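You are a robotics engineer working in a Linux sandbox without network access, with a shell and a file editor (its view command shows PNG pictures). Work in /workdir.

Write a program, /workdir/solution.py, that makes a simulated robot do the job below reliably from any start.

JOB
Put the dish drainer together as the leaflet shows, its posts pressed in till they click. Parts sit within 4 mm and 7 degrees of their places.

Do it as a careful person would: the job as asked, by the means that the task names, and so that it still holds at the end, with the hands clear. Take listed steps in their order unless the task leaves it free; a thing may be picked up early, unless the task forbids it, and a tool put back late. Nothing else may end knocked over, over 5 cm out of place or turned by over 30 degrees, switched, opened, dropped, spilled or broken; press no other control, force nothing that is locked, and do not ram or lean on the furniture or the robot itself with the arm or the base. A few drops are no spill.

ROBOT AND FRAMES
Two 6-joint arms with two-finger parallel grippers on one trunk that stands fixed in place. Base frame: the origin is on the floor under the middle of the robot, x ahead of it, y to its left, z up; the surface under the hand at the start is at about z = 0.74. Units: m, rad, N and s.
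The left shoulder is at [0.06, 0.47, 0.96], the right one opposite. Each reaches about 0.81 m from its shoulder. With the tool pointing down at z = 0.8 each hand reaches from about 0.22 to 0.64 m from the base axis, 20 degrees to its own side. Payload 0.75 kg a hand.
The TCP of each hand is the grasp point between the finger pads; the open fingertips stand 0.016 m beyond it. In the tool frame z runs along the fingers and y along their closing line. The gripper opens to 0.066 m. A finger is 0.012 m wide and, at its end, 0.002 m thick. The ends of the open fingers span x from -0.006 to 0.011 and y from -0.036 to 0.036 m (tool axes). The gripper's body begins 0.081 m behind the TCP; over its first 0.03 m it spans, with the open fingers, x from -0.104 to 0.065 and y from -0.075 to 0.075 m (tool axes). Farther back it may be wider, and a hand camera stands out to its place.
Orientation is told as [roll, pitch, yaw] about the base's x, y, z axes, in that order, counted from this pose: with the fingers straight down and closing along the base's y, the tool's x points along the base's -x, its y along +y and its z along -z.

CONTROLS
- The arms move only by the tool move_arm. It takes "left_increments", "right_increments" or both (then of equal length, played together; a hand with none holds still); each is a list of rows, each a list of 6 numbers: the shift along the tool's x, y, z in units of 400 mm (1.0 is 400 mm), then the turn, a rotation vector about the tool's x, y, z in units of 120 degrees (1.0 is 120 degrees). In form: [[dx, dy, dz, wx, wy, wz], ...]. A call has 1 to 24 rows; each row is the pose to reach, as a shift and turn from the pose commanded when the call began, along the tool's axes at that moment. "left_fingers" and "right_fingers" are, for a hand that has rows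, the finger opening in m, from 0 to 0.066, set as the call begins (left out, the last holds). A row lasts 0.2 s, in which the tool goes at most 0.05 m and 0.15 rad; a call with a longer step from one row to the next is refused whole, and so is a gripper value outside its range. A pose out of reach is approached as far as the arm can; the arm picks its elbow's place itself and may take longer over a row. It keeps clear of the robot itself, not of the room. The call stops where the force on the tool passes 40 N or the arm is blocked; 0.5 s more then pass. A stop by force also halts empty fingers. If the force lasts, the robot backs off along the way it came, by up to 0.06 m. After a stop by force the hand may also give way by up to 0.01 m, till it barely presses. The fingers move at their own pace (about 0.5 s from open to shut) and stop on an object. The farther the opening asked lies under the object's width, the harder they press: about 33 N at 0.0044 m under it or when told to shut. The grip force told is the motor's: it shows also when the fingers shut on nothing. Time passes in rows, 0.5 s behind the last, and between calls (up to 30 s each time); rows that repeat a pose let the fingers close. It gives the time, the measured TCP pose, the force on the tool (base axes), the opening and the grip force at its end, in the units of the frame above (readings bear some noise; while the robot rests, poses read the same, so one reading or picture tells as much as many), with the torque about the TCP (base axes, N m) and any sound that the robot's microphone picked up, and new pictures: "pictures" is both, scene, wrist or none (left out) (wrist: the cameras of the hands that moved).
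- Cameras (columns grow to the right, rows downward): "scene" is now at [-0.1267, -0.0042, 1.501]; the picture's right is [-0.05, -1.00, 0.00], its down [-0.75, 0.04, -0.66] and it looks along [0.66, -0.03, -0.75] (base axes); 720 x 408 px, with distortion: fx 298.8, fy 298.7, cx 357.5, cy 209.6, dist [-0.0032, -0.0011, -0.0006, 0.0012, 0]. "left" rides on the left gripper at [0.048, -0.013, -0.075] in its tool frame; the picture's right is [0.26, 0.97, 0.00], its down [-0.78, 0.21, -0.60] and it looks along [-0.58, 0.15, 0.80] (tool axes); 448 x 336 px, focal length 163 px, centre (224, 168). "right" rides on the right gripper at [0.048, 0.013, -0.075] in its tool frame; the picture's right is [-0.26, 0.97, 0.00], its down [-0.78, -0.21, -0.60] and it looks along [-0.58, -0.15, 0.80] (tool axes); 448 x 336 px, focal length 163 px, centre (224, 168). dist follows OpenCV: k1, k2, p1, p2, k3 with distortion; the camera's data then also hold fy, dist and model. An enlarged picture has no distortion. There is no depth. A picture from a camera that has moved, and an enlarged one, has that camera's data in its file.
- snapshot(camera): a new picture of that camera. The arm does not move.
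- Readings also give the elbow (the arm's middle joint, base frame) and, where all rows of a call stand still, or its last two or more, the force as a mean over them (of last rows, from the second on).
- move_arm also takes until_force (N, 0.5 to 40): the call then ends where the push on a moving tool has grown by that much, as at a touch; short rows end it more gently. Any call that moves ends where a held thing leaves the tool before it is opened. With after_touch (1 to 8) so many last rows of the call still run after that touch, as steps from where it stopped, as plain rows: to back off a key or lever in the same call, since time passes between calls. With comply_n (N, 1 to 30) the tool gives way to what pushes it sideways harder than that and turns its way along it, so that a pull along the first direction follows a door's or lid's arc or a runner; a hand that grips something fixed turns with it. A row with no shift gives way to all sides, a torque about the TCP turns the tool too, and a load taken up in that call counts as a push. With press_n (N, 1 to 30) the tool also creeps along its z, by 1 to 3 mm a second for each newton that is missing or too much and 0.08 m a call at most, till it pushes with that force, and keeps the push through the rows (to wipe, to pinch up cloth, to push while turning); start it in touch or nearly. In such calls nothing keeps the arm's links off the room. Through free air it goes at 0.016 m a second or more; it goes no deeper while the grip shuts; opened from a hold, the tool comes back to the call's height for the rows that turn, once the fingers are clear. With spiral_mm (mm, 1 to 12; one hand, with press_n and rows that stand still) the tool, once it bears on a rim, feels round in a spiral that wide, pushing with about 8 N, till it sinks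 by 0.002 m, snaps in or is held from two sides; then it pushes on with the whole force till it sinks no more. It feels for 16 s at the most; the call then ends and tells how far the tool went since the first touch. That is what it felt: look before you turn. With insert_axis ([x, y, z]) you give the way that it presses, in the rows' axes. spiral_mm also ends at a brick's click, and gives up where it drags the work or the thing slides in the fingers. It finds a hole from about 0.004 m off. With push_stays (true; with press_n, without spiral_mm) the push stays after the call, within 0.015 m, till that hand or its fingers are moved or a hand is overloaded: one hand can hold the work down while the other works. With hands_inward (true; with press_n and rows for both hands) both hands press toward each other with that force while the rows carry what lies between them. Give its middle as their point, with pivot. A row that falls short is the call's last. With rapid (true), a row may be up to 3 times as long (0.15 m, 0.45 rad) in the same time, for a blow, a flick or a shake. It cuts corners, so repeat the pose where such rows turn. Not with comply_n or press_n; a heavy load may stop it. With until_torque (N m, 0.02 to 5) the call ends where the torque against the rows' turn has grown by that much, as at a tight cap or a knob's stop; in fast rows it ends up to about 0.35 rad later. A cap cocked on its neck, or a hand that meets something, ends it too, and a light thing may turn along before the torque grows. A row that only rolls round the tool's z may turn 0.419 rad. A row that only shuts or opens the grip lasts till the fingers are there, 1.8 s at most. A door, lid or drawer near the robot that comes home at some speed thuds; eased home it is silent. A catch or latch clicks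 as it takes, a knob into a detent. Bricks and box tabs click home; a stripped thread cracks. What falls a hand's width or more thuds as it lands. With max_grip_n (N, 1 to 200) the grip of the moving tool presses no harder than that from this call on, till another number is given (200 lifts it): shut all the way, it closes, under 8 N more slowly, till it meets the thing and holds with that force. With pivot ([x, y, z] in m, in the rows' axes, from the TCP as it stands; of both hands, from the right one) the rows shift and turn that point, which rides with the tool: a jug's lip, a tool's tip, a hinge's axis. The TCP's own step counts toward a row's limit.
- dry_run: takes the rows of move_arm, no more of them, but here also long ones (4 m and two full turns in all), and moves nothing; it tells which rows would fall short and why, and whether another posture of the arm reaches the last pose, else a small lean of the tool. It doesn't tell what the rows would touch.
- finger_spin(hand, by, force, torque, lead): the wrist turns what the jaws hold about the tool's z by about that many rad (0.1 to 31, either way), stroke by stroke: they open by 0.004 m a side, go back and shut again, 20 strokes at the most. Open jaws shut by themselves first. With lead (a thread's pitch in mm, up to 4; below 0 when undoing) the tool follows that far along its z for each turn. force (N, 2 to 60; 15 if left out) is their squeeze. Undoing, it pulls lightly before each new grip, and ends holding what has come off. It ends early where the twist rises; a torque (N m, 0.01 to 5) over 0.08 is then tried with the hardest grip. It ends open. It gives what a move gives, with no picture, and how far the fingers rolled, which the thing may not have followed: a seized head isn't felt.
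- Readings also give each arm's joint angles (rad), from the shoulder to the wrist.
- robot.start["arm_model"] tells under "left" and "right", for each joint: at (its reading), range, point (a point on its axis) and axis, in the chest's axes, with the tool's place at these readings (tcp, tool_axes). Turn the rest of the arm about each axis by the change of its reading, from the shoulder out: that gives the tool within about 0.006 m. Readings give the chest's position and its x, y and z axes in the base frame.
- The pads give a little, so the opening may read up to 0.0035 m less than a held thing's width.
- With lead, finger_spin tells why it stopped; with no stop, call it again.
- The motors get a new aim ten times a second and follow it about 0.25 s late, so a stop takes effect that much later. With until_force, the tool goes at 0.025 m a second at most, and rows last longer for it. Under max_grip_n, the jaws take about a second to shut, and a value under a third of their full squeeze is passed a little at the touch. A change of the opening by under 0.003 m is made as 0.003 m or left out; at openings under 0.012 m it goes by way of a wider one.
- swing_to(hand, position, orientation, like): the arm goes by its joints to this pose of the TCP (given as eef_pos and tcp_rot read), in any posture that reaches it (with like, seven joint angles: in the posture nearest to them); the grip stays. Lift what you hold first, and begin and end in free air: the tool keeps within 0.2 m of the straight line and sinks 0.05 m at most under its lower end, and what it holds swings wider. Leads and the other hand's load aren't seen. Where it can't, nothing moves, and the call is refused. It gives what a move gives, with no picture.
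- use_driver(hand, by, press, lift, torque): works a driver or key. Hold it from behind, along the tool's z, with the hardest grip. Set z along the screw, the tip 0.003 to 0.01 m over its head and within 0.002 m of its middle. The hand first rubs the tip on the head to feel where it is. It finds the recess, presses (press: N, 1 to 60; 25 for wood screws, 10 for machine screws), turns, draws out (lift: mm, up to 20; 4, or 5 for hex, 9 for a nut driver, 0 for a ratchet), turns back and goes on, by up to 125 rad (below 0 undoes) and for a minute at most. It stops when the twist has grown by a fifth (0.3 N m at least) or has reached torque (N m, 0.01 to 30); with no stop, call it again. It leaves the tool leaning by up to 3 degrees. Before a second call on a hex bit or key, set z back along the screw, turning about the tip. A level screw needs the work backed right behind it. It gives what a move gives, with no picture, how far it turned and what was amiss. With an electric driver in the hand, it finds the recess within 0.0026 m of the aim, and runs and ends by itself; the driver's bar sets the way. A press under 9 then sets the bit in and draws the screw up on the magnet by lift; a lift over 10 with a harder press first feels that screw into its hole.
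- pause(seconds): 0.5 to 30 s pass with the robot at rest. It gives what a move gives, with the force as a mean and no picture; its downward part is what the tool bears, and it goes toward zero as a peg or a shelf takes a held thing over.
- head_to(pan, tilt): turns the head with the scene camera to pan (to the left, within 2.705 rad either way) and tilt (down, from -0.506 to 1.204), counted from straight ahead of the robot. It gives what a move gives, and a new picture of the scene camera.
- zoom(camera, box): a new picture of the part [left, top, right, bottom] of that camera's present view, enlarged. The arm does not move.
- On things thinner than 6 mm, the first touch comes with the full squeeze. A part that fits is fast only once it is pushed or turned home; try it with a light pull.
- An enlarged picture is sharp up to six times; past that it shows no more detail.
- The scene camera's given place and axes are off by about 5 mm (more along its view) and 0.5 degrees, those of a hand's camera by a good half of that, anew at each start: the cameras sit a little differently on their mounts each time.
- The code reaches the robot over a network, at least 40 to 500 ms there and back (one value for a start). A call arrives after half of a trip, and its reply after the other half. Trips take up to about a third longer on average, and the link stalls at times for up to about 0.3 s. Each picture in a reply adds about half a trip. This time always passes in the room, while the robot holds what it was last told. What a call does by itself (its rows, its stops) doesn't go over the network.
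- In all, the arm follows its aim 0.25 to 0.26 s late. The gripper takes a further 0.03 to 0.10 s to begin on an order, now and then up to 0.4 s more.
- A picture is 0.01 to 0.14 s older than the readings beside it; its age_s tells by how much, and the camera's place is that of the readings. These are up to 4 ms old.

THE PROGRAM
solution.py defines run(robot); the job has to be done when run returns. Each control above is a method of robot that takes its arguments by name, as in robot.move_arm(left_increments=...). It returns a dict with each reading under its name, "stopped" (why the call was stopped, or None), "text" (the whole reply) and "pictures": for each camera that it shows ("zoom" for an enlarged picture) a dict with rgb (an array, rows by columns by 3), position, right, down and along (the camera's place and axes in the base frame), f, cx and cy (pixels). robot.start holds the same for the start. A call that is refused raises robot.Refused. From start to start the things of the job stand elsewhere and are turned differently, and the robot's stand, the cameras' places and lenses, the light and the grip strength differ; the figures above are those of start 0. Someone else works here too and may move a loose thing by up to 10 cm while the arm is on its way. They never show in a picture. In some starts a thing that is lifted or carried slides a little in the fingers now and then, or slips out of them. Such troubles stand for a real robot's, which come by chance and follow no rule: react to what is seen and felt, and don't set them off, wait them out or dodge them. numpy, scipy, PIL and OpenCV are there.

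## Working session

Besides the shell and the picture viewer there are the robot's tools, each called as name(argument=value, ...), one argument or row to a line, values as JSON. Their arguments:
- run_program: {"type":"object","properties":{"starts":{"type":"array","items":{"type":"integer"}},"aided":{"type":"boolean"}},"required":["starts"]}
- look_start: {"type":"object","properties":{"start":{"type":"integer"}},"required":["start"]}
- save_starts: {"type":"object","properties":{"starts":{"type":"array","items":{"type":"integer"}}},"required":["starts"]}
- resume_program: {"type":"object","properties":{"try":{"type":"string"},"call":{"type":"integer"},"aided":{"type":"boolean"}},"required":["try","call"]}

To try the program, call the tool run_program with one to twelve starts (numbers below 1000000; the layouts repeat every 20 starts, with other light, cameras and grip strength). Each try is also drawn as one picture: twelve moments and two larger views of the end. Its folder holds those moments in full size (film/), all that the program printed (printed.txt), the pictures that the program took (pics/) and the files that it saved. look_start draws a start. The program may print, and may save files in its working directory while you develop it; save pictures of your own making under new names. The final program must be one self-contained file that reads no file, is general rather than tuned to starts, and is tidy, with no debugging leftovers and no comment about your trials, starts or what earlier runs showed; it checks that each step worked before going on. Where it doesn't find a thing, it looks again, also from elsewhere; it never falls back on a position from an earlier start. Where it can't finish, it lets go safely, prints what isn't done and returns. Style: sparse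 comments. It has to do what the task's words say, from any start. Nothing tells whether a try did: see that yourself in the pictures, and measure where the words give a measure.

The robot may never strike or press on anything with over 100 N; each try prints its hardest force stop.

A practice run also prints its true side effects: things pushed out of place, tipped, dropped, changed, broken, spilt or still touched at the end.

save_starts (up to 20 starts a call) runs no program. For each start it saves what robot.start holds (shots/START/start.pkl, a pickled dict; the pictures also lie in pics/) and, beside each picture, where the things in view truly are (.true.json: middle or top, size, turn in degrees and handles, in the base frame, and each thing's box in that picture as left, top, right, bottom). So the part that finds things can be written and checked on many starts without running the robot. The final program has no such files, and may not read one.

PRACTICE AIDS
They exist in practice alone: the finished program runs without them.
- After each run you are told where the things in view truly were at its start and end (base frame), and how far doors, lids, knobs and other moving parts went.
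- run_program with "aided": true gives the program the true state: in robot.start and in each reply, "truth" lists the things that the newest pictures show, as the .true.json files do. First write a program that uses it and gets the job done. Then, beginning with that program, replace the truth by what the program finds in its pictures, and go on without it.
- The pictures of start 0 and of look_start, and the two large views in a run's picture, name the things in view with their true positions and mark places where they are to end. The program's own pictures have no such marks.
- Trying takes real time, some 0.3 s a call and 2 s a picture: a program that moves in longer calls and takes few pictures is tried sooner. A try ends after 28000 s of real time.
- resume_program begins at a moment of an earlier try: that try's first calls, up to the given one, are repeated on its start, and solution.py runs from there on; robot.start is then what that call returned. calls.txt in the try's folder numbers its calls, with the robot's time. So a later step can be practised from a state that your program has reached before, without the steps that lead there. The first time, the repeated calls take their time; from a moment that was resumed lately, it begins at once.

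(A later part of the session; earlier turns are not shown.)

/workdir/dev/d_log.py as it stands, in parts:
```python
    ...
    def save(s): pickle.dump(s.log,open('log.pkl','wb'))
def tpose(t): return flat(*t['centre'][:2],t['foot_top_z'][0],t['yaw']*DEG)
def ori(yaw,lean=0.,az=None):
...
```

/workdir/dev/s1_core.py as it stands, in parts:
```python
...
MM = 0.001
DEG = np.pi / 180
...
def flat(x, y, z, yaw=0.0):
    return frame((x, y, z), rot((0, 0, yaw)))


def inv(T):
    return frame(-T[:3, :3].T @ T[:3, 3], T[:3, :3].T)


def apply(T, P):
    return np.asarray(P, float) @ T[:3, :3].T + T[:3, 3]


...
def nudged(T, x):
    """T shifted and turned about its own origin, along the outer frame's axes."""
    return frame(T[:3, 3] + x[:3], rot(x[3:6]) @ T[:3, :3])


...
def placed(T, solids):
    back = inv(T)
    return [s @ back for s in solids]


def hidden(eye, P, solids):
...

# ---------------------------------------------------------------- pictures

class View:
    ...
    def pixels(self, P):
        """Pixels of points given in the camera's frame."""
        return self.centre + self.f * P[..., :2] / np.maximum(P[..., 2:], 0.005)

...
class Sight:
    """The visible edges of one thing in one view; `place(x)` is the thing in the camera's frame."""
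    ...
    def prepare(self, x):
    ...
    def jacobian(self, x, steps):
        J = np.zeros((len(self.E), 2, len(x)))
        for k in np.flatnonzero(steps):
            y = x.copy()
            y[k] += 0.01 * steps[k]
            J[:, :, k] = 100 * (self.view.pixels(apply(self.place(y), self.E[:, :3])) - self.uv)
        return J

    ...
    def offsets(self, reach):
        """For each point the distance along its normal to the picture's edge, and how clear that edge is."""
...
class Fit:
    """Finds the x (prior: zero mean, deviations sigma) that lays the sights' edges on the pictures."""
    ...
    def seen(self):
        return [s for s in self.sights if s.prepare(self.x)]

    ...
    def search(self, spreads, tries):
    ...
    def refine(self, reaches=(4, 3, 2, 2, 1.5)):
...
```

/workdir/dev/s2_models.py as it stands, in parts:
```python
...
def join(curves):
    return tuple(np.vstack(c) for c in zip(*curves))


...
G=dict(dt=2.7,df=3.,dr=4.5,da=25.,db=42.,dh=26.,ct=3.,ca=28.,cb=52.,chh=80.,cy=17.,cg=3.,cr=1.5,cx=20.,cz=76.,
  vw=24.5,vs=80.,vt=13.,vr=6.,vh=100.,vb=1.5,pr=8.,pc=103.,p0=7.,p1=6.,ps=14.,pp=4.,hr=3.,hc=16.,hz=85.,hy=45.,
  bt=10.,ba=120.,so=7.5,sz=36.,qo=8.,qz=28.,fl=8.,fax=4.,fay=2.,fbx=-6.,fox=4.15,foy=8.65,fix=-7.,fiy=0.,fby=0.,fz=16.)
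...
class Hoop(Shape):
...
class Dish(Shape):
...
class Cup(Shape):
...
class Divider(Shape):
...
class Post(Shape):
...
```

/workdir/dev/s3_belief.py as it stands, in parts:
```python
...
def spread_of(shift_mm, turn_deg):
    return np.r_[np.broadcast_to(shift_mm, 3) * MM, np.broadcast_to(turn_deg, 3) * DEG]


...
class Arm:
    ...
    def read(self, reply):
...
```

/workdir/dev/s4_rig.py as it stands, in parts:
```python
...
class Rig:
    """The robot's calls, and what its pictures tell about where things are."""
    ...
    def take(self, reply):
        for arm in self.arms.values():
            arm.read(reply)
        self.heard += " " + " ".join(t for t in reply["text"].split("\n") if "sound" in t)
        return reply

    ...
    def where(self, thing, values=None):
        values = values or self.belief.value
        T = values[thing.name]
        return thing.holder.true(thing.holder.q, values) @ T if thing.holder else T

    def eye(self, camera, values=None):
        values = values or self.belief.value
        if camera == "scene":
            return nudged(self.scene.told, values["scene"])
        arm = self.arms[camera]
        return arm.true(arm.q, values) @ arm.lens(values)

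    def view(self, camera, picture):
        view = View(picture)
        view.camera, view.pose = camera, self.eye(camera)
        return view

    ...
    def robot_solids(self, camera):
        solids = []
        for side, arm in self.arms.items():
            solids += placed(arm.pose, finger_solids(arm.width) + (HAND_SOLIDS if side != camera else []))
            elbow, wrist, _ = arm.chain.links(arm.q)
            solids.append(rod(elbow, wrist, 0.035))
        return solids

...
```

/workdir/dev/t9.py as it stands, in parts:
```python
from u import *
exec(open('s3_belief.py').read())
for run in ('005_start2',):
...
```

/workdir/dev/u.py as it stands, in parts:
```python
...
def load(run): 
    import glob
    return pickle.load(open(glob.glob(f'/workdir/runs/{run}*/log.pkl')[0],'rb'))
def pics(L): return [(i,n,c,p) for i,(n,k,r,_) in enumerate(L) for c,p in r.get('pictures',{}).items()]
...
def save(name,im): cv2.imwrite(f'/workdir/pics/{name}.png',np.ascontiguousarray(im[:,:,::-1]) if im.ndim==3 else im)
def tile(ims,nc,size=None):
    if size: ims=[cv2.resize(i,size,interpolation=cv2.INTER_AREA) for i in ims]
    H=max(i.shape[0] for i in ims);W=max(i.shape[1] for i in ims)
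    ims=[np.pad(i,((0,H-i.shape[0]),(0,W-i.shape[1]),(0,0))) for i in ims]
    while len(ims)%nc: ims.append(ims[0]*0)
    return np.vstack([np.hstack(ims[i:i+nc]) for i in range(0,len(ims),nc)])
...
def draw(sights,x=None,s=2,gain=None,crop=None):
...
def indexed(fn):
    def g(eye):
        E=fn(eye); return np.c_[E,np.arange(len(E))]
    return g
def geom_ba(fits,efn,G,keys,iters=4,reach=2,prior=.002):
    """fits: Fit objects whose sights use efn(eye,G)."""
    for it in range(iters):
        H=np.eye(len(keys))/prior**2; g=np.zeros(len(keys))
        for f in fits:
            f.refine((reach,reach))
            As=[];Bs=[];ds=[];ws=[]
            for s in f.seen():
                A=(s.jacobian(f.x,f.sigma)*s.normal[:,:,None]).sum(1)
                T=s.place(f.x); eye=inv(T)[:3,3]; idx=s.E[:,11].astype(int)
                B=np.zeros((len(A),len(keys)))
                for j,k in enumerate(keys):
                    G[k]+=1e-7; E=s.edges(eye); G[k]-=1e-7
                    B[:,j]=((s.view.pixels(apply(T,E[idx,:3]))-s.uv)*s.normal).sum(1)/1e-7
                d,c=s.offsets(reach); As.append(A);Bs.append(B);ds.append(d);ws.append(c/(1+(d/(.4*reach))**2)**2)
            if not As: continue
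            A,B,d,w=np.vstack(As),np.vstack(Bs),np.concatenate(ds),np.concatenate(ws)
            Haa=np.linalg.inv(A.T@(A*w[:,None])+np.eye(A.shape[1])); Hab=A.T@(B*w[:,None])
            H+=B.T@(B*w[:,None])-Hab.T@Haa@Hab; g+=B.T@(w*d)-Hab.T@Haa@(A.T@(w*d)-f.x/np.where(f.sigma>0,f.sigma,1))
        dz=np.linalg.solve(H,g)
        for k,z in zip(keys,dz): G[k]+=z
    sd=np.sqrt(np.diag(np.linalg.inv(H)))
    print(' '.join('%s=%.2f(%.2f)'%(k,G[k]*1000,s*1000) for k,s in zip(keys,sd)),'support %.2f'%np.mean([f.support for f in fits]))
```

```bash
cd /workdir/dev; cat > a1.py <<'E'
from u import *
L=load('007')
P=pics(L)
for j,(i,n,c,p) in enumerate(P): print(j,i,n,c,L[i][1].get('camera'),p['rgb'].shape,round(p['f']))
print(L[-1][2]['text'])
E
python a1.py; cat x_lib.py | head -50
```

```text
0 0 start scene None (408, 720, 3) 314
1 0 start right None (336, 448, 3) 163
2 0 start left None (336, 448, 3) 163
3 3 head_to scene None (408, 720, 3) 314
4 4 zoom zoom scene (411, 720, 3) 1678
5 5 zoom zoom scene (411, 720, 3) 1716
6 6 zoom zoom scene (411, 720, 3) 1726
7 7 zoom zoom scene (411, 720, 3) 1727
8 8 zoom zoom scene (411, 720, 3) 1727
9 9 zoom zoom scene (411, 720, 3) 1727
10 11 zoom zoom left (336, 448, 3) 362
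11 13 zoom zoom left (336, 448, 3) 203
12 15 snapshot left left (336, 448, 3) 163
13 17 zoom zoom left (336, 448, 3) 229
14 19 snapshot left left (336, 448, 3) 163
15 53 snapshot left left (336, 448, 3) 163
16 54 zoom zoom left (336, 448, 3) 517
17 58 snapshot left left (336, 448, 3) 163
18 59 zoom zoom left (336, 448, 3) 449
19 63 snapshot left left (336, 448, 3) 163
20 64 zoom zoom left (336, 448, 3) 464
21 68 snapshot left left (336, 448, 3) 163
22 69 zoom zoom left (336, 448, 3) 488
23 73 zoom zoom right (336, 448, 3) 356
24 75 zoom zoom right (336, 448, 3) 203
25 77 snapshot right right (336, 448, 3) 163
26 79 zoom zoom right (336, 448, 3) 229
27 81 snapshot right right (336, 448, 3) 163
28 115 snapshot right right (336, 448, 3) 163
29 116 zoom zoom right (336, 448, 3) 528
30 120 snapshot right right (336, 448, 3) 163
31 121 zoom zoom right (336, 448, 3) 424
32 125 snapshot right right (336, 448, 3) 163
33 126 zoom zoom right (336, 448, 3) 429
34 130 snapshot right right (336, 448, 3) 163
35 131 zoom zoom right (336, 448, 3) 629
36 135 snapshot right right (336, 448, 3) 163
37 136 zoom zoom right (336, 448, 3) 534
38 140 snapshot right right (336, 448, 3) 163
39 141 zoom zoom right (336, 448, 3) 440
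40 145 snapshot right right (336, 448, 3) 163
41 146 zoom zoom right (336, 448, 3) 436
42 150 snapshot right right (336, 448, 3) 163
43 151 zoom zoom right (336, 448, 3) 446
44 155 snapshot right right (336, 448, 3) 163
45 156 zoom zoom right (336, 448, 3) 454
46 159 zoom zoom scene (411, 720, 3) 719
47 161 zoom zoom scene (411, 720, 3) 720
clock: 201.1
left_eef_pos: [0.2991, 0.5556, 1.0284]
left_tcp_rot: [0.033, 0.016, 0.056]
left_ft_force: [0.0, 0.3, -0.5]
left_ft_torque: [0.01, -0.01, -0.02]
left_grip_width: 0.0659
left_grasp_force: 0.0
left_joint angles: [-0.314, -0.337, 0.0, 2.023, -0.037, 1.463, -0.257]
left_elbow: [0.0189, 0.4571, 1.263]
right_eef_pos: [0.3027, -0.5479, 1.0225]
right_tcp_rot: [0.033, 0.006, 0.028]
right_ft_force: [3.7, -1.4, 2.2]
right_ft_torque: [0.03, 0.07, -0.01]
right_grip_width: 0.0659
right_grasp_force: 0.1
right_joint angles: [-0.333, -0.325, 0.0, 2.033, 0.028, 1.45, -0.365]
right_elbow: [0.023, -0.457, 1.2629]
right joints allow a turn about the tool's z of: [3.316, -2.618]
chest position: [-0.0, 0.0, 0.9602]
chest axes: [[1.0, 0.0, 0.0], [0.0, 1.0, 0.0], [0.0, 0.0, 1.0]]
head pan, tilt: [-0.002, 0.951]
import numpy as np, cv2, pickle, time
from scipy.spatial.transform import Rotation as Rot
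R0=np.diag([-1.,1.,-1.])
def rpy2R(r): return Rot.from_euler('xyz',r).as_matrix()@R0
def rv(v): return Rot.from_rotvec(v).as_matrix()
def lg(R): return Rot.from_matrix(R).as_rotvec()
def Rz(a): return rv([0,0,a])
def ori(yaw,lean=0.,lean_dir=None):
    d=yaw if lean_dir is None else lean_dir
    return rv(lean*np.array([np.sin(d),-np.cos(d),0]))@Rz(yaw)@R0
class X:
    def __init__(s,robot):
        s.r=robot; s.last=robot.start; s.log=[('start',{},robot.start,None)]
        s.cmd={h:[np.array(s.last[h+'_eef_pos'],float),R0.copy()] for h in('left','right')}
    def call(s,name,tag='',**k):
        r=getattr(s.r,name)(**k)
        if 'left_eef_pos' in r: s.last=r
        s.log.append((name+':'+tag,k,r,{h:[c[0].copy(),c[1].copy()] for h,c in s.cmd.items()}))
        return r
    def meas(s,h): return np.array(s.last[h+'_eef_pos']),rpy2R(s.last[h+'_tcp_rot'])
    def rows(s,h,p,R,n):
        p0,Rc=s.cmd[h]; d=Rc.T@(p-p0); w=lg(Rc.T@R)
        return [list(np.r_[d*(i+1)/n/0.4,w*(i+1)/n/np.radians(120)]) for i in range(n)]
    def go(s,tg,step=0.035,hold=1,tag='',**k):
        n=1
        tg={h:(np.array(p,float),s.cmd[h][1] if R is None else R) for h,(p,R) in tg.items()}
        for h,(p,R) in tg.items():
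            n=max(n,int(np.ceil(np.linalg.norm(p-s.cmd[h][0])/step)),int(np.ceil(np.linalg.norm(lg(s.cmd[h][1].T@R))/0.13)))
        for h,(p,R) in tg.items():
            rows=s.rows(h,p,R,n); k[h+'_increments']=rows+[rows[-1]]*min(hold,24-n); s.cmd[h]=[p,R]
        r=s.call('move_arm',tag,**k)
        if r['stopped']: print('STOP',r['stopped'])
        return r
    def zoom(s,cam,box,tag=''): return s.call('zoom',tag,camera=cam,box=[float(b) for b in box])
    def save(s,n='log.pkl'): pickle.dump(s.log,open(n,'wb'))
def proj(pic,P):
    d=np.atleast_2d(P)-pic['position']
    z=d@pic['along']
    return np.c_[pic['cx']+pic['f']*(d@pic['right'])/z,pic['cy']+pic['f']*(d@pic['down'])/z]
def truth(r,name): return [t for t in r['truth'] if name in t['name']]
```

View /workdir/start0/pics/000_scene.png

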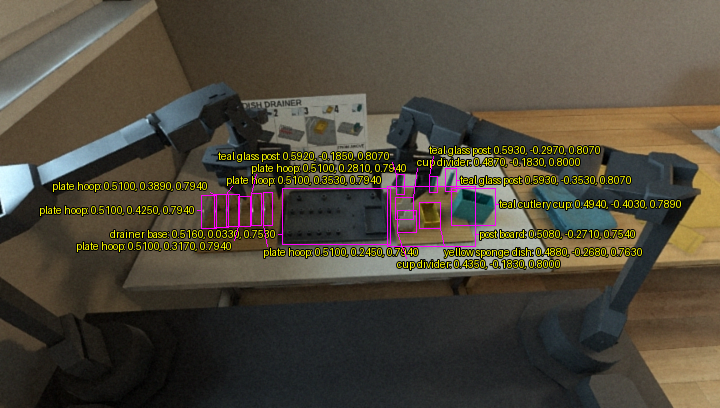

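```bash
cd /workdir/dev; cat > a1.py <<'E'
from u import *
L=load('007')
P=pics(L)
def br(im):
    im=im.astype(float); return (255*(im/np.percentile(im,99.5)).clip(0,1)**0.7).astype(np.uint8)
save('a',tile([br(P[j][3]['rgb']) for j in (4,5,6,7,8,9)],2))
save('b',tile([br(P[j][3]['rgb']) for j in (16,18,20,29,31,33,35,37,39,41,43,45)],4))
save('c',tile([br(P[j][3]['rgb']) for j in (46,47)],2))
E
python a1.py
```

```text
(no output)
```

View /workdir/pics/a.png

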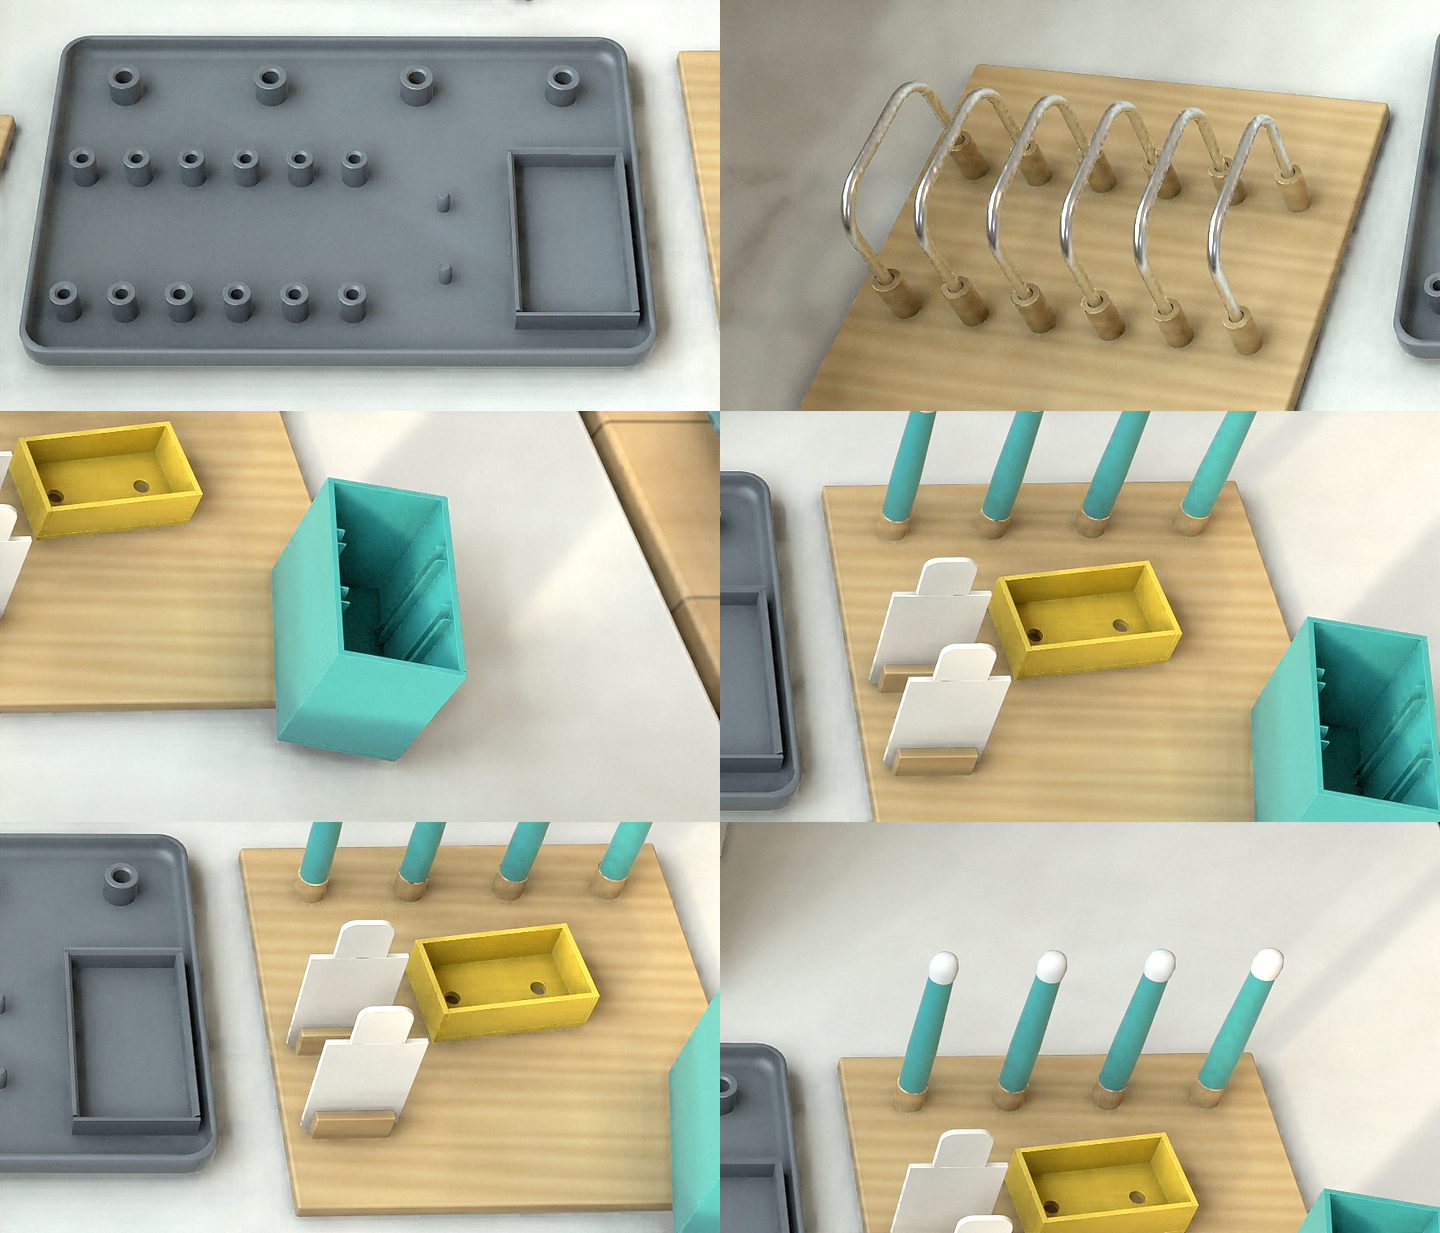

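View /workdir/pics/b.png

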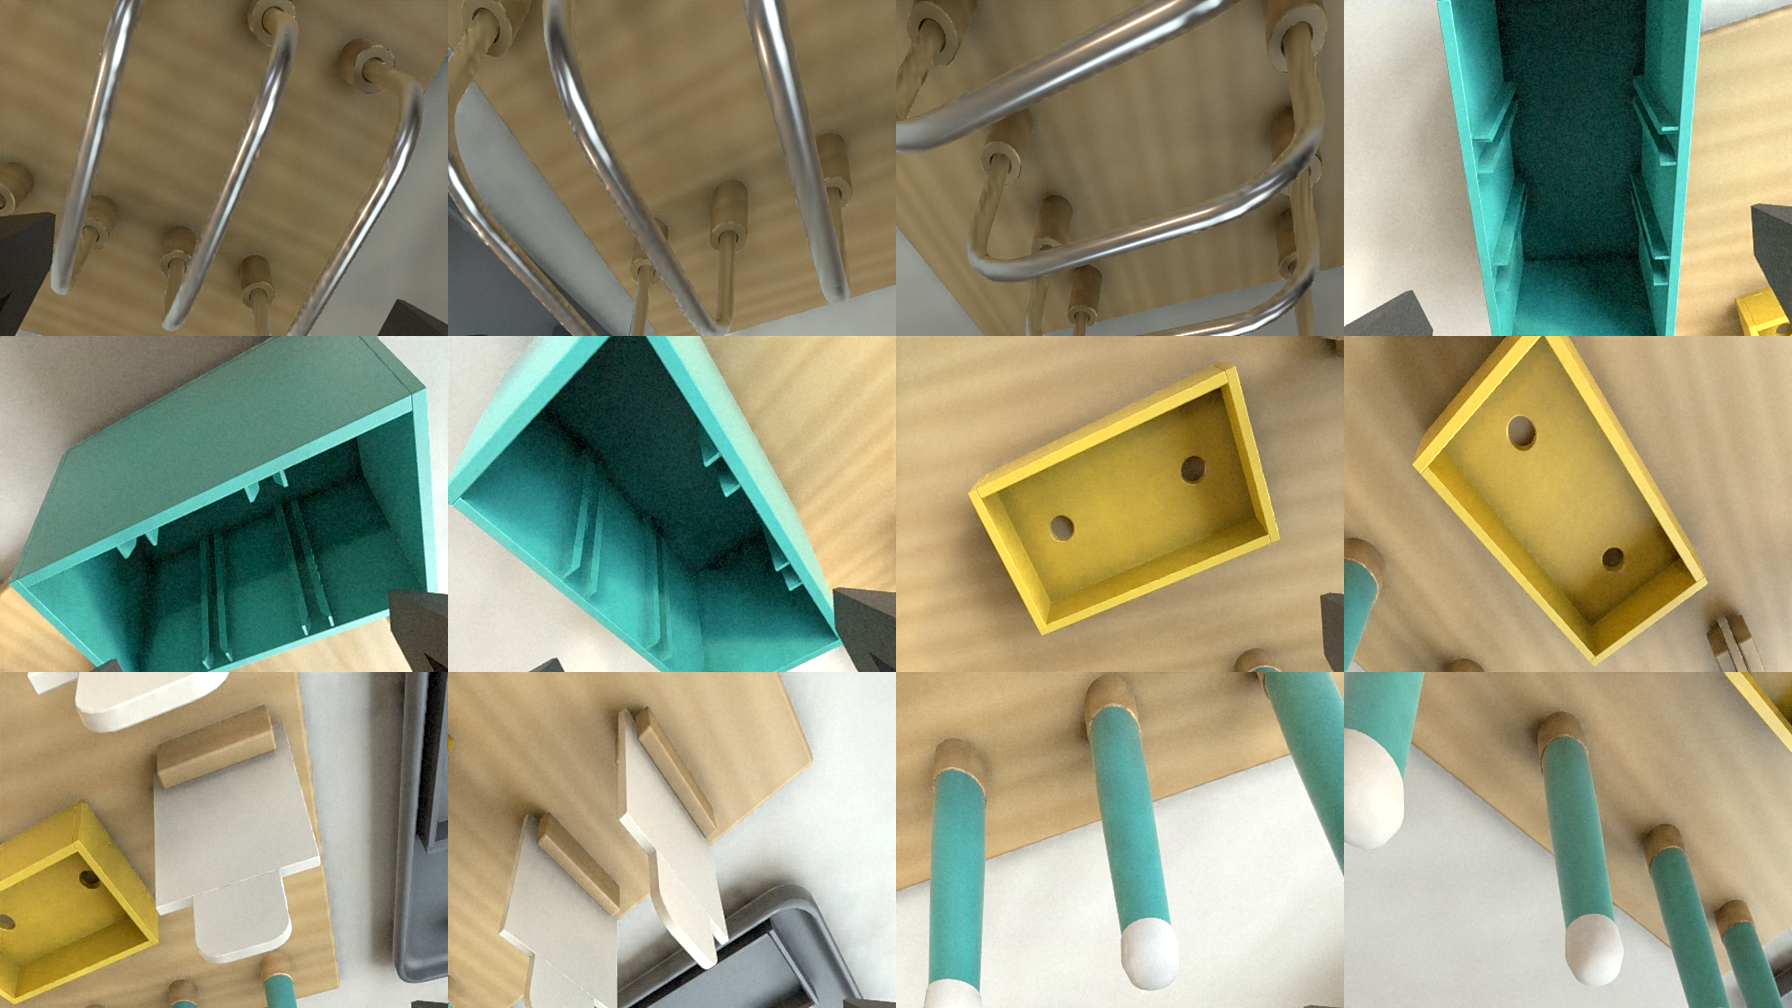

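View /workdir/pics/c.png

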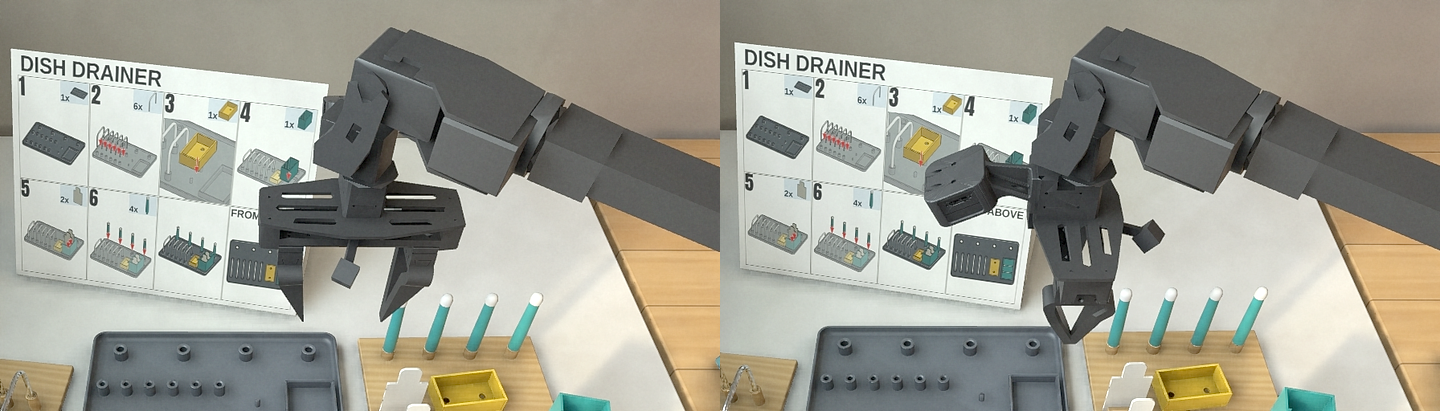

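```bash
cd /workdir/dev; cat > off.py <<'E'
# offline helpers: exec the program parts into one namespace
import pickle,glob,sys,numpy as np,cv2,time
from u import load,pics,save,tile,draw,indexed
src=''.join(open('/workdir/dev/'+f).read() for f in ('s1_core.py','s2_models.py','s3_belief.py','s4_rig.py'))
exec(compile(src,'prog','exec'),globals())
np.set_printoptions(precision=2,suppress=True,linewidth=200)
class Fake:
    def __init__(s,start): s.start=start
def replay(L,values=None):
    """yield (i,view) with camera poses under `values`"""
    g=Rig(Fake(L[0][2])); out={}
    for i,(n,k,r,v) in enumerate(L):
        if 'left_eef_pos' in r: g.take(r)
        if values or v: g.belief.value.update(values or v)
        if 'scene' in r.get('pictures',{}): g.scene=View(r['pictures']['scene'])
        for c,p in r.get('pictures',{}).items():
            cam=k['camera'] if c=='zoom' else c
            w=g.view(cam,p); w.solids=g.robot_solids(cam); w.q={s:a.q for s,a in g.arms.items()}; w.width={s:a.width for s,a in g.arms.items()}
            out[i if i else cam]=w
    return g,out
def gba(fits,keys,iters=4,reach=2,prior=2.):
    for it in range(iters):
        H=np.eye(len(keys))/prior**2; g=np.zeros(len(keys))
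        for f in fits:
            f.refine((reach,reach))
            As=[];Bs=[];ds=[];ws=[]
            for s in f.seen():
                A=(s.jacobian(f.x,f.sigma)*s.normal[:,:,None]).sum(1)
                T=s.place(f.x); eye=inv(T)[:3,3]; idx=s.E[:,11].astype(int)
                B=np.zeros((len(A),len(keys)))
                for j,k in enumerate(keys):
                    G[k]+=1e-4; E=s.raw(eye); G[k]-=1e-4
                    B[:,j]=((s.view.pixels(apply(T,E[idx,:3]))-s.uv)*s.normal).sum(1)/1e-4
                d,c=s.offsets(reach); As.append(A);Bs.append(B);ds.append(d);ws.append(c/(1+(d/(.4*reach))**2)**2)
            if not As: continue
            A,B,d,w=np.vstack(As),np.vstack(Bs),np.concatenate(ds),np.concatenate(ws)
            Haa=np.linalg.inv(A.T@(A*w[:,None])+np.eye(A.shape[1])); Hab=A.T@(B*w[:,None])
            H+=B.T@(B*w[:,None])-Hab.T@Haa@Hab; g+=B.T@(w*d)-Hab.T@Haa@(A.T@(w*d)-f.x/np.where(f.sigma>0,f.sigma,1))
        dz=np.linalg.solve(H,g)
        for k,z in zip(keys,dz): G[k]+=z
    sd=np.sqrt(np.diag(np.linalg.inv(H)))
    print(' '.join('%s=%.2f(%.2f)'%(k,G[k],s) for k,s in zip(keys,sd)),'support',np.array([f.support for f in fits]))
def multi(views,shape,T0,sig,others=(),vs=(0.7,0.25)):
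    def vis(eye):
        E=indexed(shape.edges)(eye)
        return E if isinstance(shape,Hoop) else E[~hidden(eye,E[:,:3],shape.solids)]
    S=[]
    for k,v in enumerate(views):
        s=Sight(v,vis,lambda x,k=k,v=v:inv(nudged(v.pose,x[6+6*k:12+6*k]))@nudged(T0,x[:6]),placed(inv(v.pose),list(v.solids)+list(others)))
        s.raw=shape.edges; S.append(s)
    f=Fit(S,np.r_[sig,np.concatenate([spread_of(*vs) if v.camera!='scene' else spread_of(.5,.05) for v in views])])
    f.T=lambda: nudged(T0,f.x[:6])
    return f
def tp(t): return flat(*t['centre'][:2],t['foot_top_z'][0],t['yaw']*DEG)
E
cat > a2.py <<'E'
from off import *
L=load('007')
g,V=replay(L,L[-1][3])
for t in L[3][2]['truth']: print(t)
print(L[-1][3])
E
python a2.py
```

```text
{'name': 'drainer base', 'centre': [0.43, 0.015, 0.753], 'size': [0.33, 0.22, 0.026], 'yaw': -90.0, 'tilt': 0, 'foot_top_z': [0.74, 0.766]}
{'name': 'plate hoop', 'centre': [0.393, 0.427, 0.794], 'size': [0.006, 0.098, 0.088], 'yaw': -97.0, 'tilt': 0, 'foot_top_z': [0.75, 0.838]}
{'name': 'plate hoop', 'centre': [0.389, 0.391, 0.794], 'size': [0.006, 0.098, 0.088], 'yaw': -97.0, 'tilt': 0, 'foot_top_z': [0.75, 0.838]}
{'name': 'plate hoop', 'centre': [0.384, 0.355, 0.794], 'size': [0.006, 0.098, 0.088], 'yaw': -97.0, 'tilt': 0, 'foot_top_z': [0.75, 0.838]}
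{'name': 'plate hoop', 'centre': [0.38, 0.319, 0.794], 'size': [0.006, 0.098, 0.088], 'yaw': -97.0, 'tilt': 0, 'foot_top_z': [0.75, 0.838]}
{'name': 'plate hoop', 'centre': [0.376, 0.284, 0.794], 'size': [0.006, 0.098, 0.088], 'yaw': -97.0, 'tilt': 0, 'foot_top_z': [0.75, 0.838]}
{'name': 'plate hoop', 'centre': [0.371, 0.248, 0.794], 'size': [0.006, 0.098, 0.088], 'yaw': -97.0, 'tilt': 0, 'foot_top_z': [0.75, 0.838]}
{'name': 'teal cutlery cup', 'centre': [0.324, -0.407, 0.79], 'size': [0.056, 0.104, 0.08], 'yaw': -102.0, 'tilt': 0, 'foot_top_z': [0.75, 0.83]}
{'name': 'cup divider', 'centre': [0.399, -0.217, 0.8], 'size': [0.049, 0.003, 0.1], 'yaw': -89.0, 'tilt': 0, 'foot_top_z': [0.75, 0.85]}
{'name': 'cup divider', 'centre': [0.347, -0.218, 0.8], 'size': [0.049, 0.003, 0.1], 'yaw': -89.0, 'tilt': 0, 'foot_top_z': [0.75, 0.85]}
{'name': 'yellow sponge dish', 'centre': [0.43, -0.308, 0.763], 'size': [0.05, 0.084, 0.026], 'yaw': 8.0, 'tilt': 0, 'foot_top_z': [0.75, 0.776]}
{'name': 'teal glass post', 'centre': [0.504, -0.218, 0.807], 'size': [0.016, 0.016, 0.111], 'yaw': -89.0, 'tilt': 0, 'foot_top_z': [0.752, 0.863]}
{'name': 'teal glass post', 'centre': [0.505, -0.274, 0.807], 'size': [0.016, 0.016, 0.111], 'yaw': -89.0, 'tilt': 0, 'foot_top_z': [0.752, 0.863]}
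{'name': 'teal glass post', 'centre': [0.506, -0.33, 0.807], 'size': [0.016, 0.016, 0.111], 'yaw': -89.0, 'tilt': 0, 'foot_top_z': [0.752, 0.863]}
{'name': 'teal glass post', 'centre': [0.507, -0.386, 0.807], 'size': [0.016, 0.016, 0.111], 'yaw': -89.0, 'tilt': 0, 'foot_top_z': [0.752, 0.863]}
{'name': 'folded teal t-shirt', 'centre': [0.405, -0.755, 0.771], 'size': [0.189, 0.229, 0.021], 'yaw': -89.0, 'tilt': 0, 'foot_top_z': [0.761, 0.782]}
{'scene': array([ 0.  , -0.01, -0.  , -0.01,  0.  , -0.  ]), 'left': array([-0.01, -0.01,  0.01,  0.05, -0.03, -0.05, -0.  ,  0.  , -0.  , -0.  ,  0.  ,  0.  ,  0.  ,  0.  ,  0.  ]), 'right': array([ 0.01, -0.  ,  0.  , -0.01, -0.03,  0.03, -0.01,  0.  , -0.  , -0.  , -0.  , -0.  ,  0.  , -0.  , -0.  ]), 'base': array([[-0.  ,  1.  ,  0.  ,  0.43],
       [-1.  , -0.  ,  0.  ,  0.02],
       [ 0.  , -0.  ,  1.  ,  0.74],
       [ 0.  ,  0.  ,  0.  ,  1.  ]])}
```

```bash
cd /workdir/dev; cat > a2.py <<'E'
from off import *
L=load('007')
g,V=replay(L,L[-1][3])
tr=L[3][2]['truth']
N=lambda n:[t for t in tr if n in t['name']]
what=sys.argv[1]
sig=spread_of((1.5,1.5,.3),(1,1,1.5))
def prep(f):
    f.search([4,2],2500).refine(); return f
ims=[]
if what=='dish':
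    sh=Dish(); fs=[prep(multi([V[i] for i in (7,8,130,131,135,136)],sh,tp(N('dish')[0]),sig))]
    gba(fs,['da','db','dh','dt','df','dr'])
if what=='cup':
    sh=Cup(); fs=[prep(multi([V[i] for i in (6,115,120,121,125,126)],sh,tp(N('cutlery')[0]),sig))]
    gba(fs,['ca','cb','chh','ct'])
if what=='div':
    sh=Divider(); fs=[prep(multi([V[i] for i in (7,8,140,141,145,146)],sh,tp(t),sig)) for t in N('divider')]
    gba(fs,['vw','vs','vt','vr','vh','vb'])
if what=='post':
    sh=Post(); fs=[prep(multi([V[i] for i in (9,150,151,155,156)],sh,tp(t),spread_of((1.5,1.5,.3),(1,1,0)))) for t in N('glass')]
    gba(fs,['pr','pc','p0','p1'])
if what=='hoop':
    sh=Hoop(); fs=[prep(multi([V[i] for i in (5,53,54,58,59,63,64,68,69)],sh,tp(t),sig)) for t in N('plate hoop')]
    gba(fs,['hr','hc','hz','hy'])
for f in fs: print(f.x[:3]*1e3,f.x[3:6]/DEG)
for k in range(len(fs[0].sights)):
    S=[f.sights[k] for f in fs if f.sights[k].prepare(f.x)]
    if S: ims.append(draw(S,None,2 if S[0].view.camera!='scene' else 1.245))
save('a',tile(ims,2 if len(ims)<7 else 3))
E
python a2.py dish; cp ../pics/a.png ../pics/b.png; python a2.py cup
```

```text
da=25.21(0.05) db=42.34(0.06) dh=25.00(0.17) dt=2.98(0.04) df=2.49(0.29) dr=4.87(0.08) support [0.81]
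[0.36 0.44 0.02] [-0.34  0.25 -0.2 ]
ca=27.85(0.04) cb=51.77(0.09) chh=79.64(0.24) ct=2.82(0.03) support [0.85]
[0.08 1.24 0.35] [-0.09  0.21 -0.5 ]
```

View /workdir/pics/a.png

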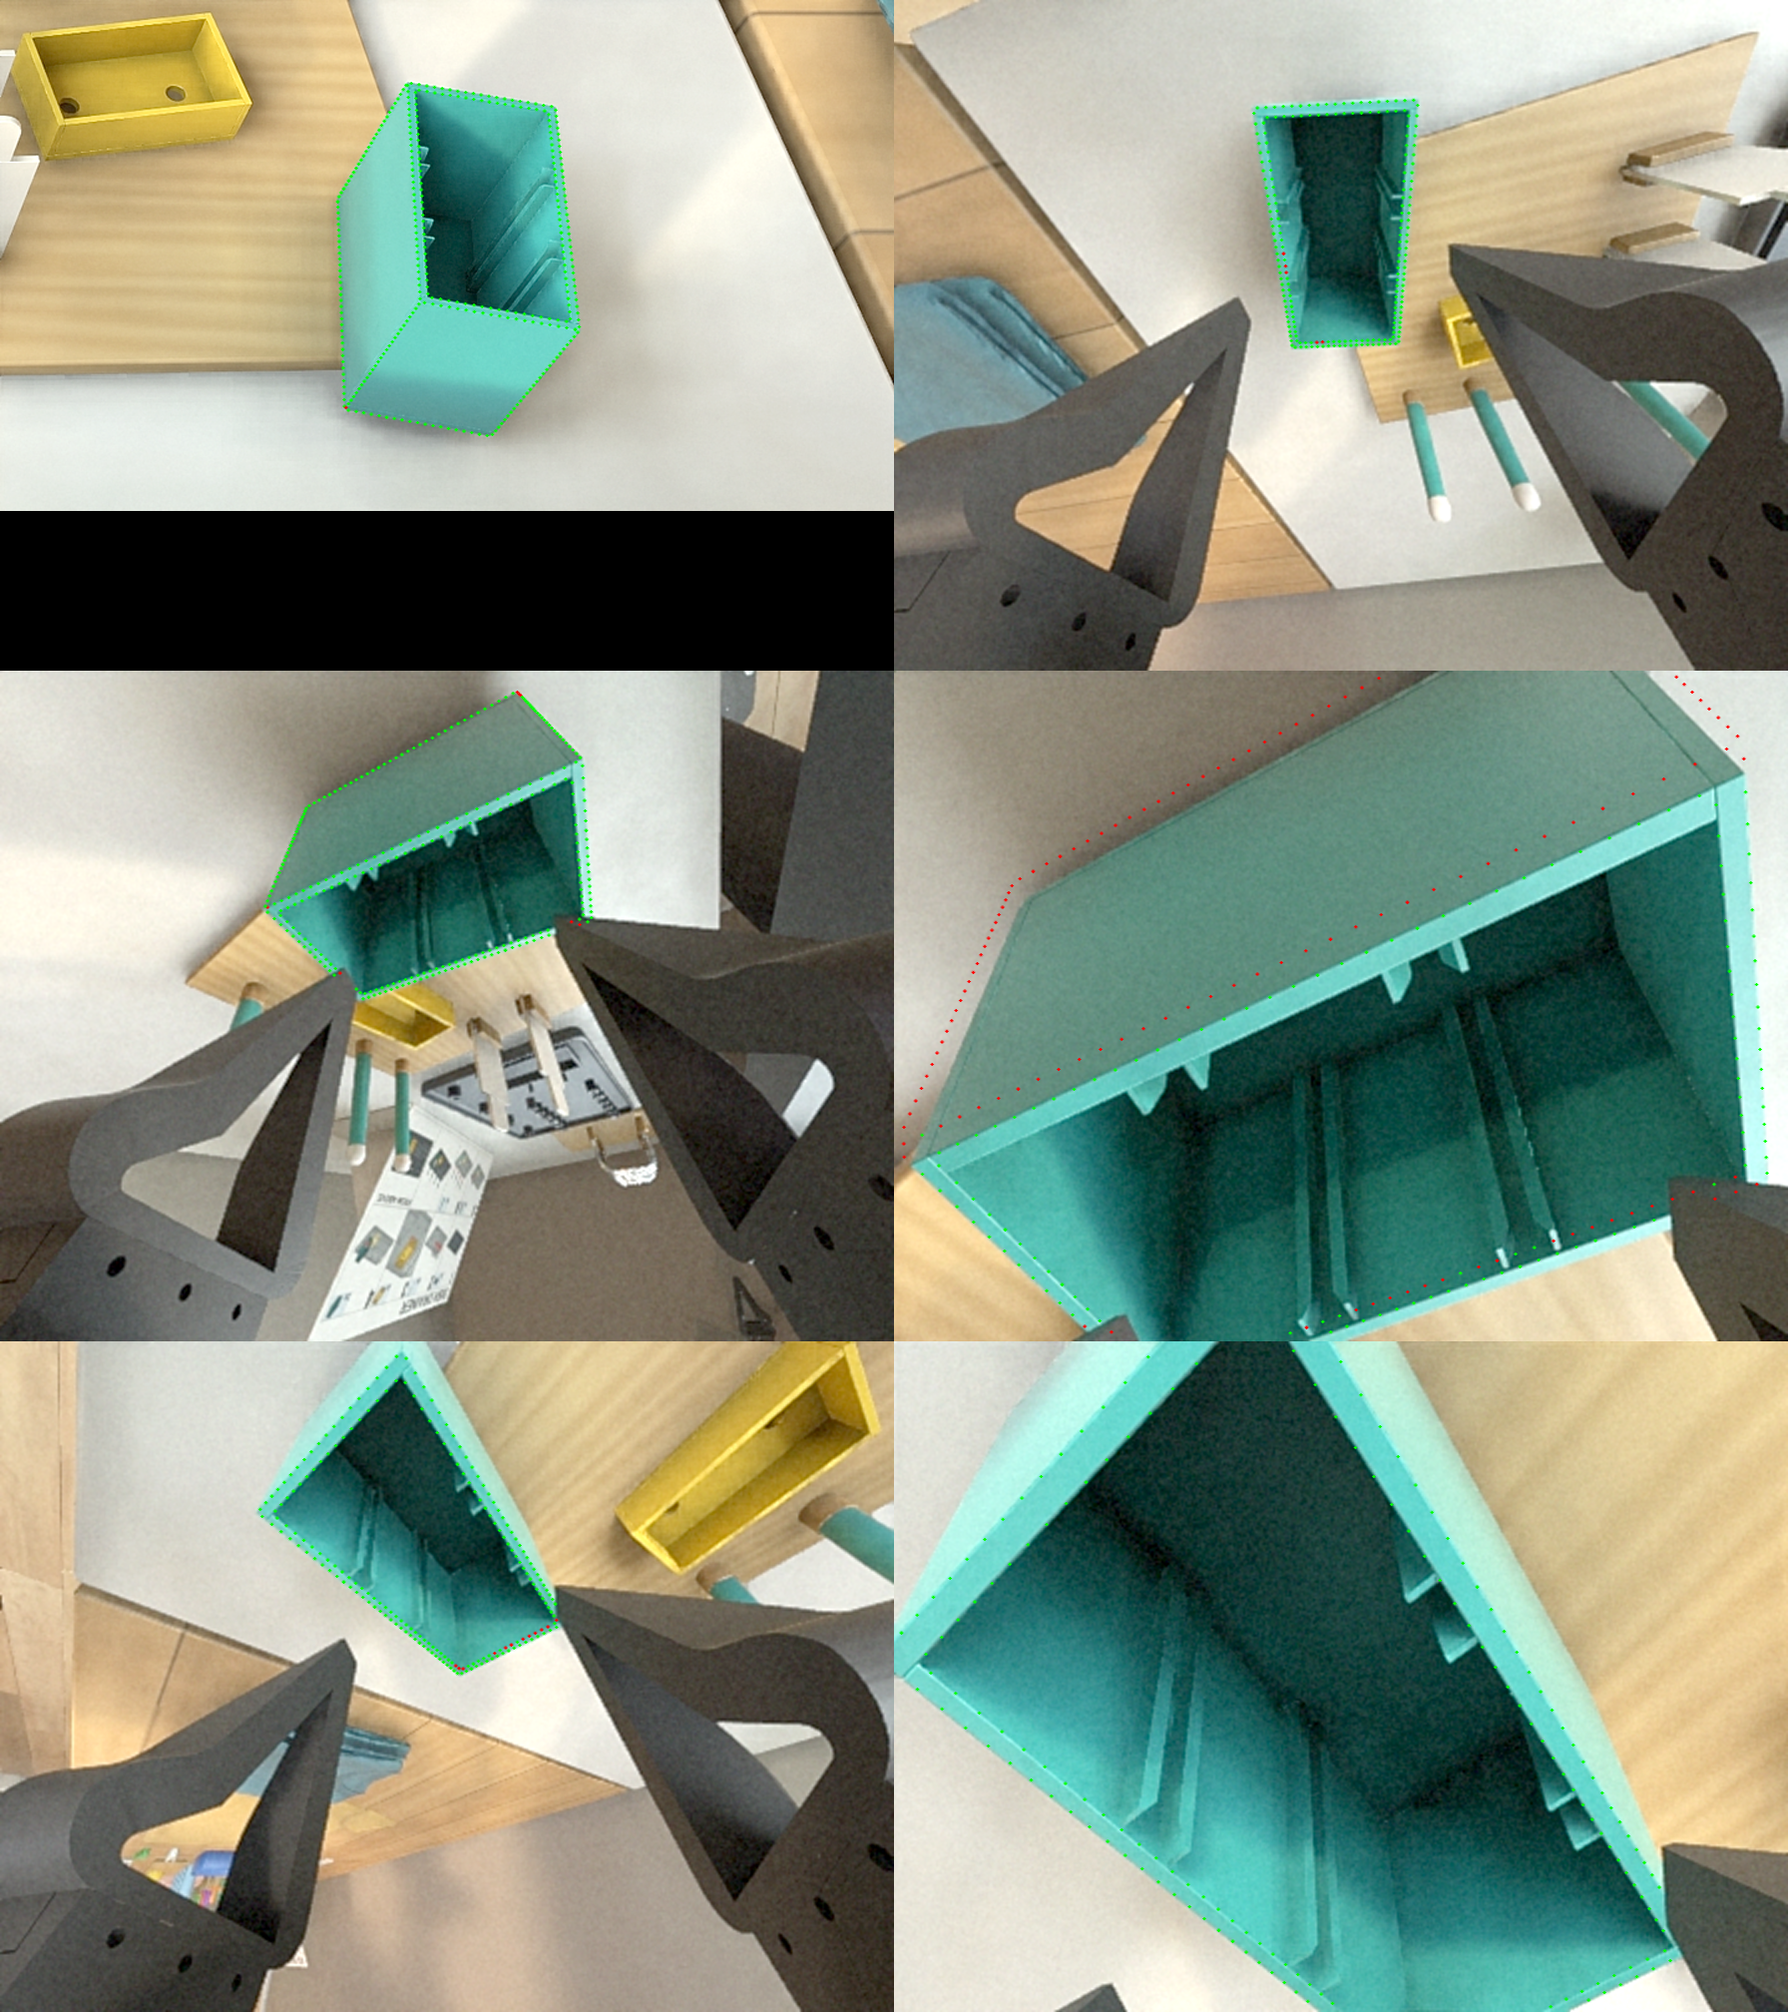

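```bash
cd /workdir/dev; cat > a3.py <<'E'
from off import *
L=load('007')
g,V=replay(L,L[-1][3])
tr=L[3][2]['truth']
N=lambda n:[t for t in tr if n in t['name']]
G.update(ca=28,cb=52,chh=80,ct=2.9)
sh=Cup(); ims=[]
for i in (6,116,121,126):
    f=multi([V[i],V[i-1]] if i>6 else [V[i]],sh,tp(N('cutlery')[0]),spread_of((1,1,.3),(.3,.3,.7)),vs=(.4,.15)); f.search([4,2],4000).refine(); print(i,f.support)
    T=f.sights[0].place(f.x); v=V[i]; eye=inv(T)[:3,3]
    for sx in (1,-1):
        if sx*eye[0]>0.02: continue
        Y,Z=np.meshgrid(np.arange(-30,30,.125),np.arange(82,40,-.125))
        P=np.stack([np.full_like(Y,sx*float(sys.argv[1])),Y,Z],-1)*MM
        uv=v.pixels(apply(T,P)).astype(np.float32)
        im=cv2.remap(v.rgb,uv,None,cv2.INTER_CUBIC).astype(float); im=(255*(im/np.percentile(im,97)).clip(0,1)).astype(np.uint8)
        for y in range(-30,30,5): im[:10 if y%10 else 20,(y+30)*8]=(255,0,0)
        for z in range(80,40,-5): im[(82-z)*8,:10 if z%10 else 20]=(255,0,0)
        ims.append(im)
save('a',tile(ims,3))
E
python a3.py 20.5; for w in div post hoop; do python a2.py $w; cp ../pics/a.png ../pics/$w.png; done;  python a3.py 20.5
```

```text
6 0.8999118344613352
116 0.9233646579477806
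121 0.9252245851304391
126 0.9116294523799275
vw=24.40(0.07) vs=80.09(0.43) vt=12.95(0.07) vr=7.20(0.40) vh=101.05(0.40) vb=1.40(0.11) support [0.73 0.7 ]
[1.12 0.85 0.11] [-0.22 -0.48  0.4 ]
[0.06 1.32 0.02] [-0.05  0.07  0.23]
pr=7.90(0.07) pc=103.64(0.46) p0=7.23(0.06) p1=6.33(0.07) support [0.65 0.71 0.72 0.64]
[-0.32  1.23 -0.02] [0.01 0.27 0.  ]
[-0.28  1.92 -0.  ] [0.01 0.12 0.  ]
[-0.15  2.25  0.02] [ 0.06 -0.13  0.  ]
[0.1  1.83 0.05] [-0.06 -0.03  0.  ]
hr=2.93(0.01) hc=16.74(0.21) hz=85.52(0.28) hy=44.82(0.08) support [0.47 0.49 0.55 0.48 0.52 0.6 ]
[-0.08  0.13 -0.02] [ 0.61 -0.45 -0.05]
[-0.81 -0.79 -0.03] [ 0.13  0.03 -0.02]
[-0.34  0.33 -0.11] [0.11 0.24 0.06]
[-0.32  0.13  0.06] [ 0.08 -0.46  0.11]
[ 0.31 -0.51  0.04] [ 0.35 -0.17 -0.18]
[ 1.2  -0.05  0.01] [ 0.19 -0.24 -0.2 ]
6 0.8999118344613352
116 0.9233646579477806
121 0.9252245851304391
126 0.9116294523799275
```

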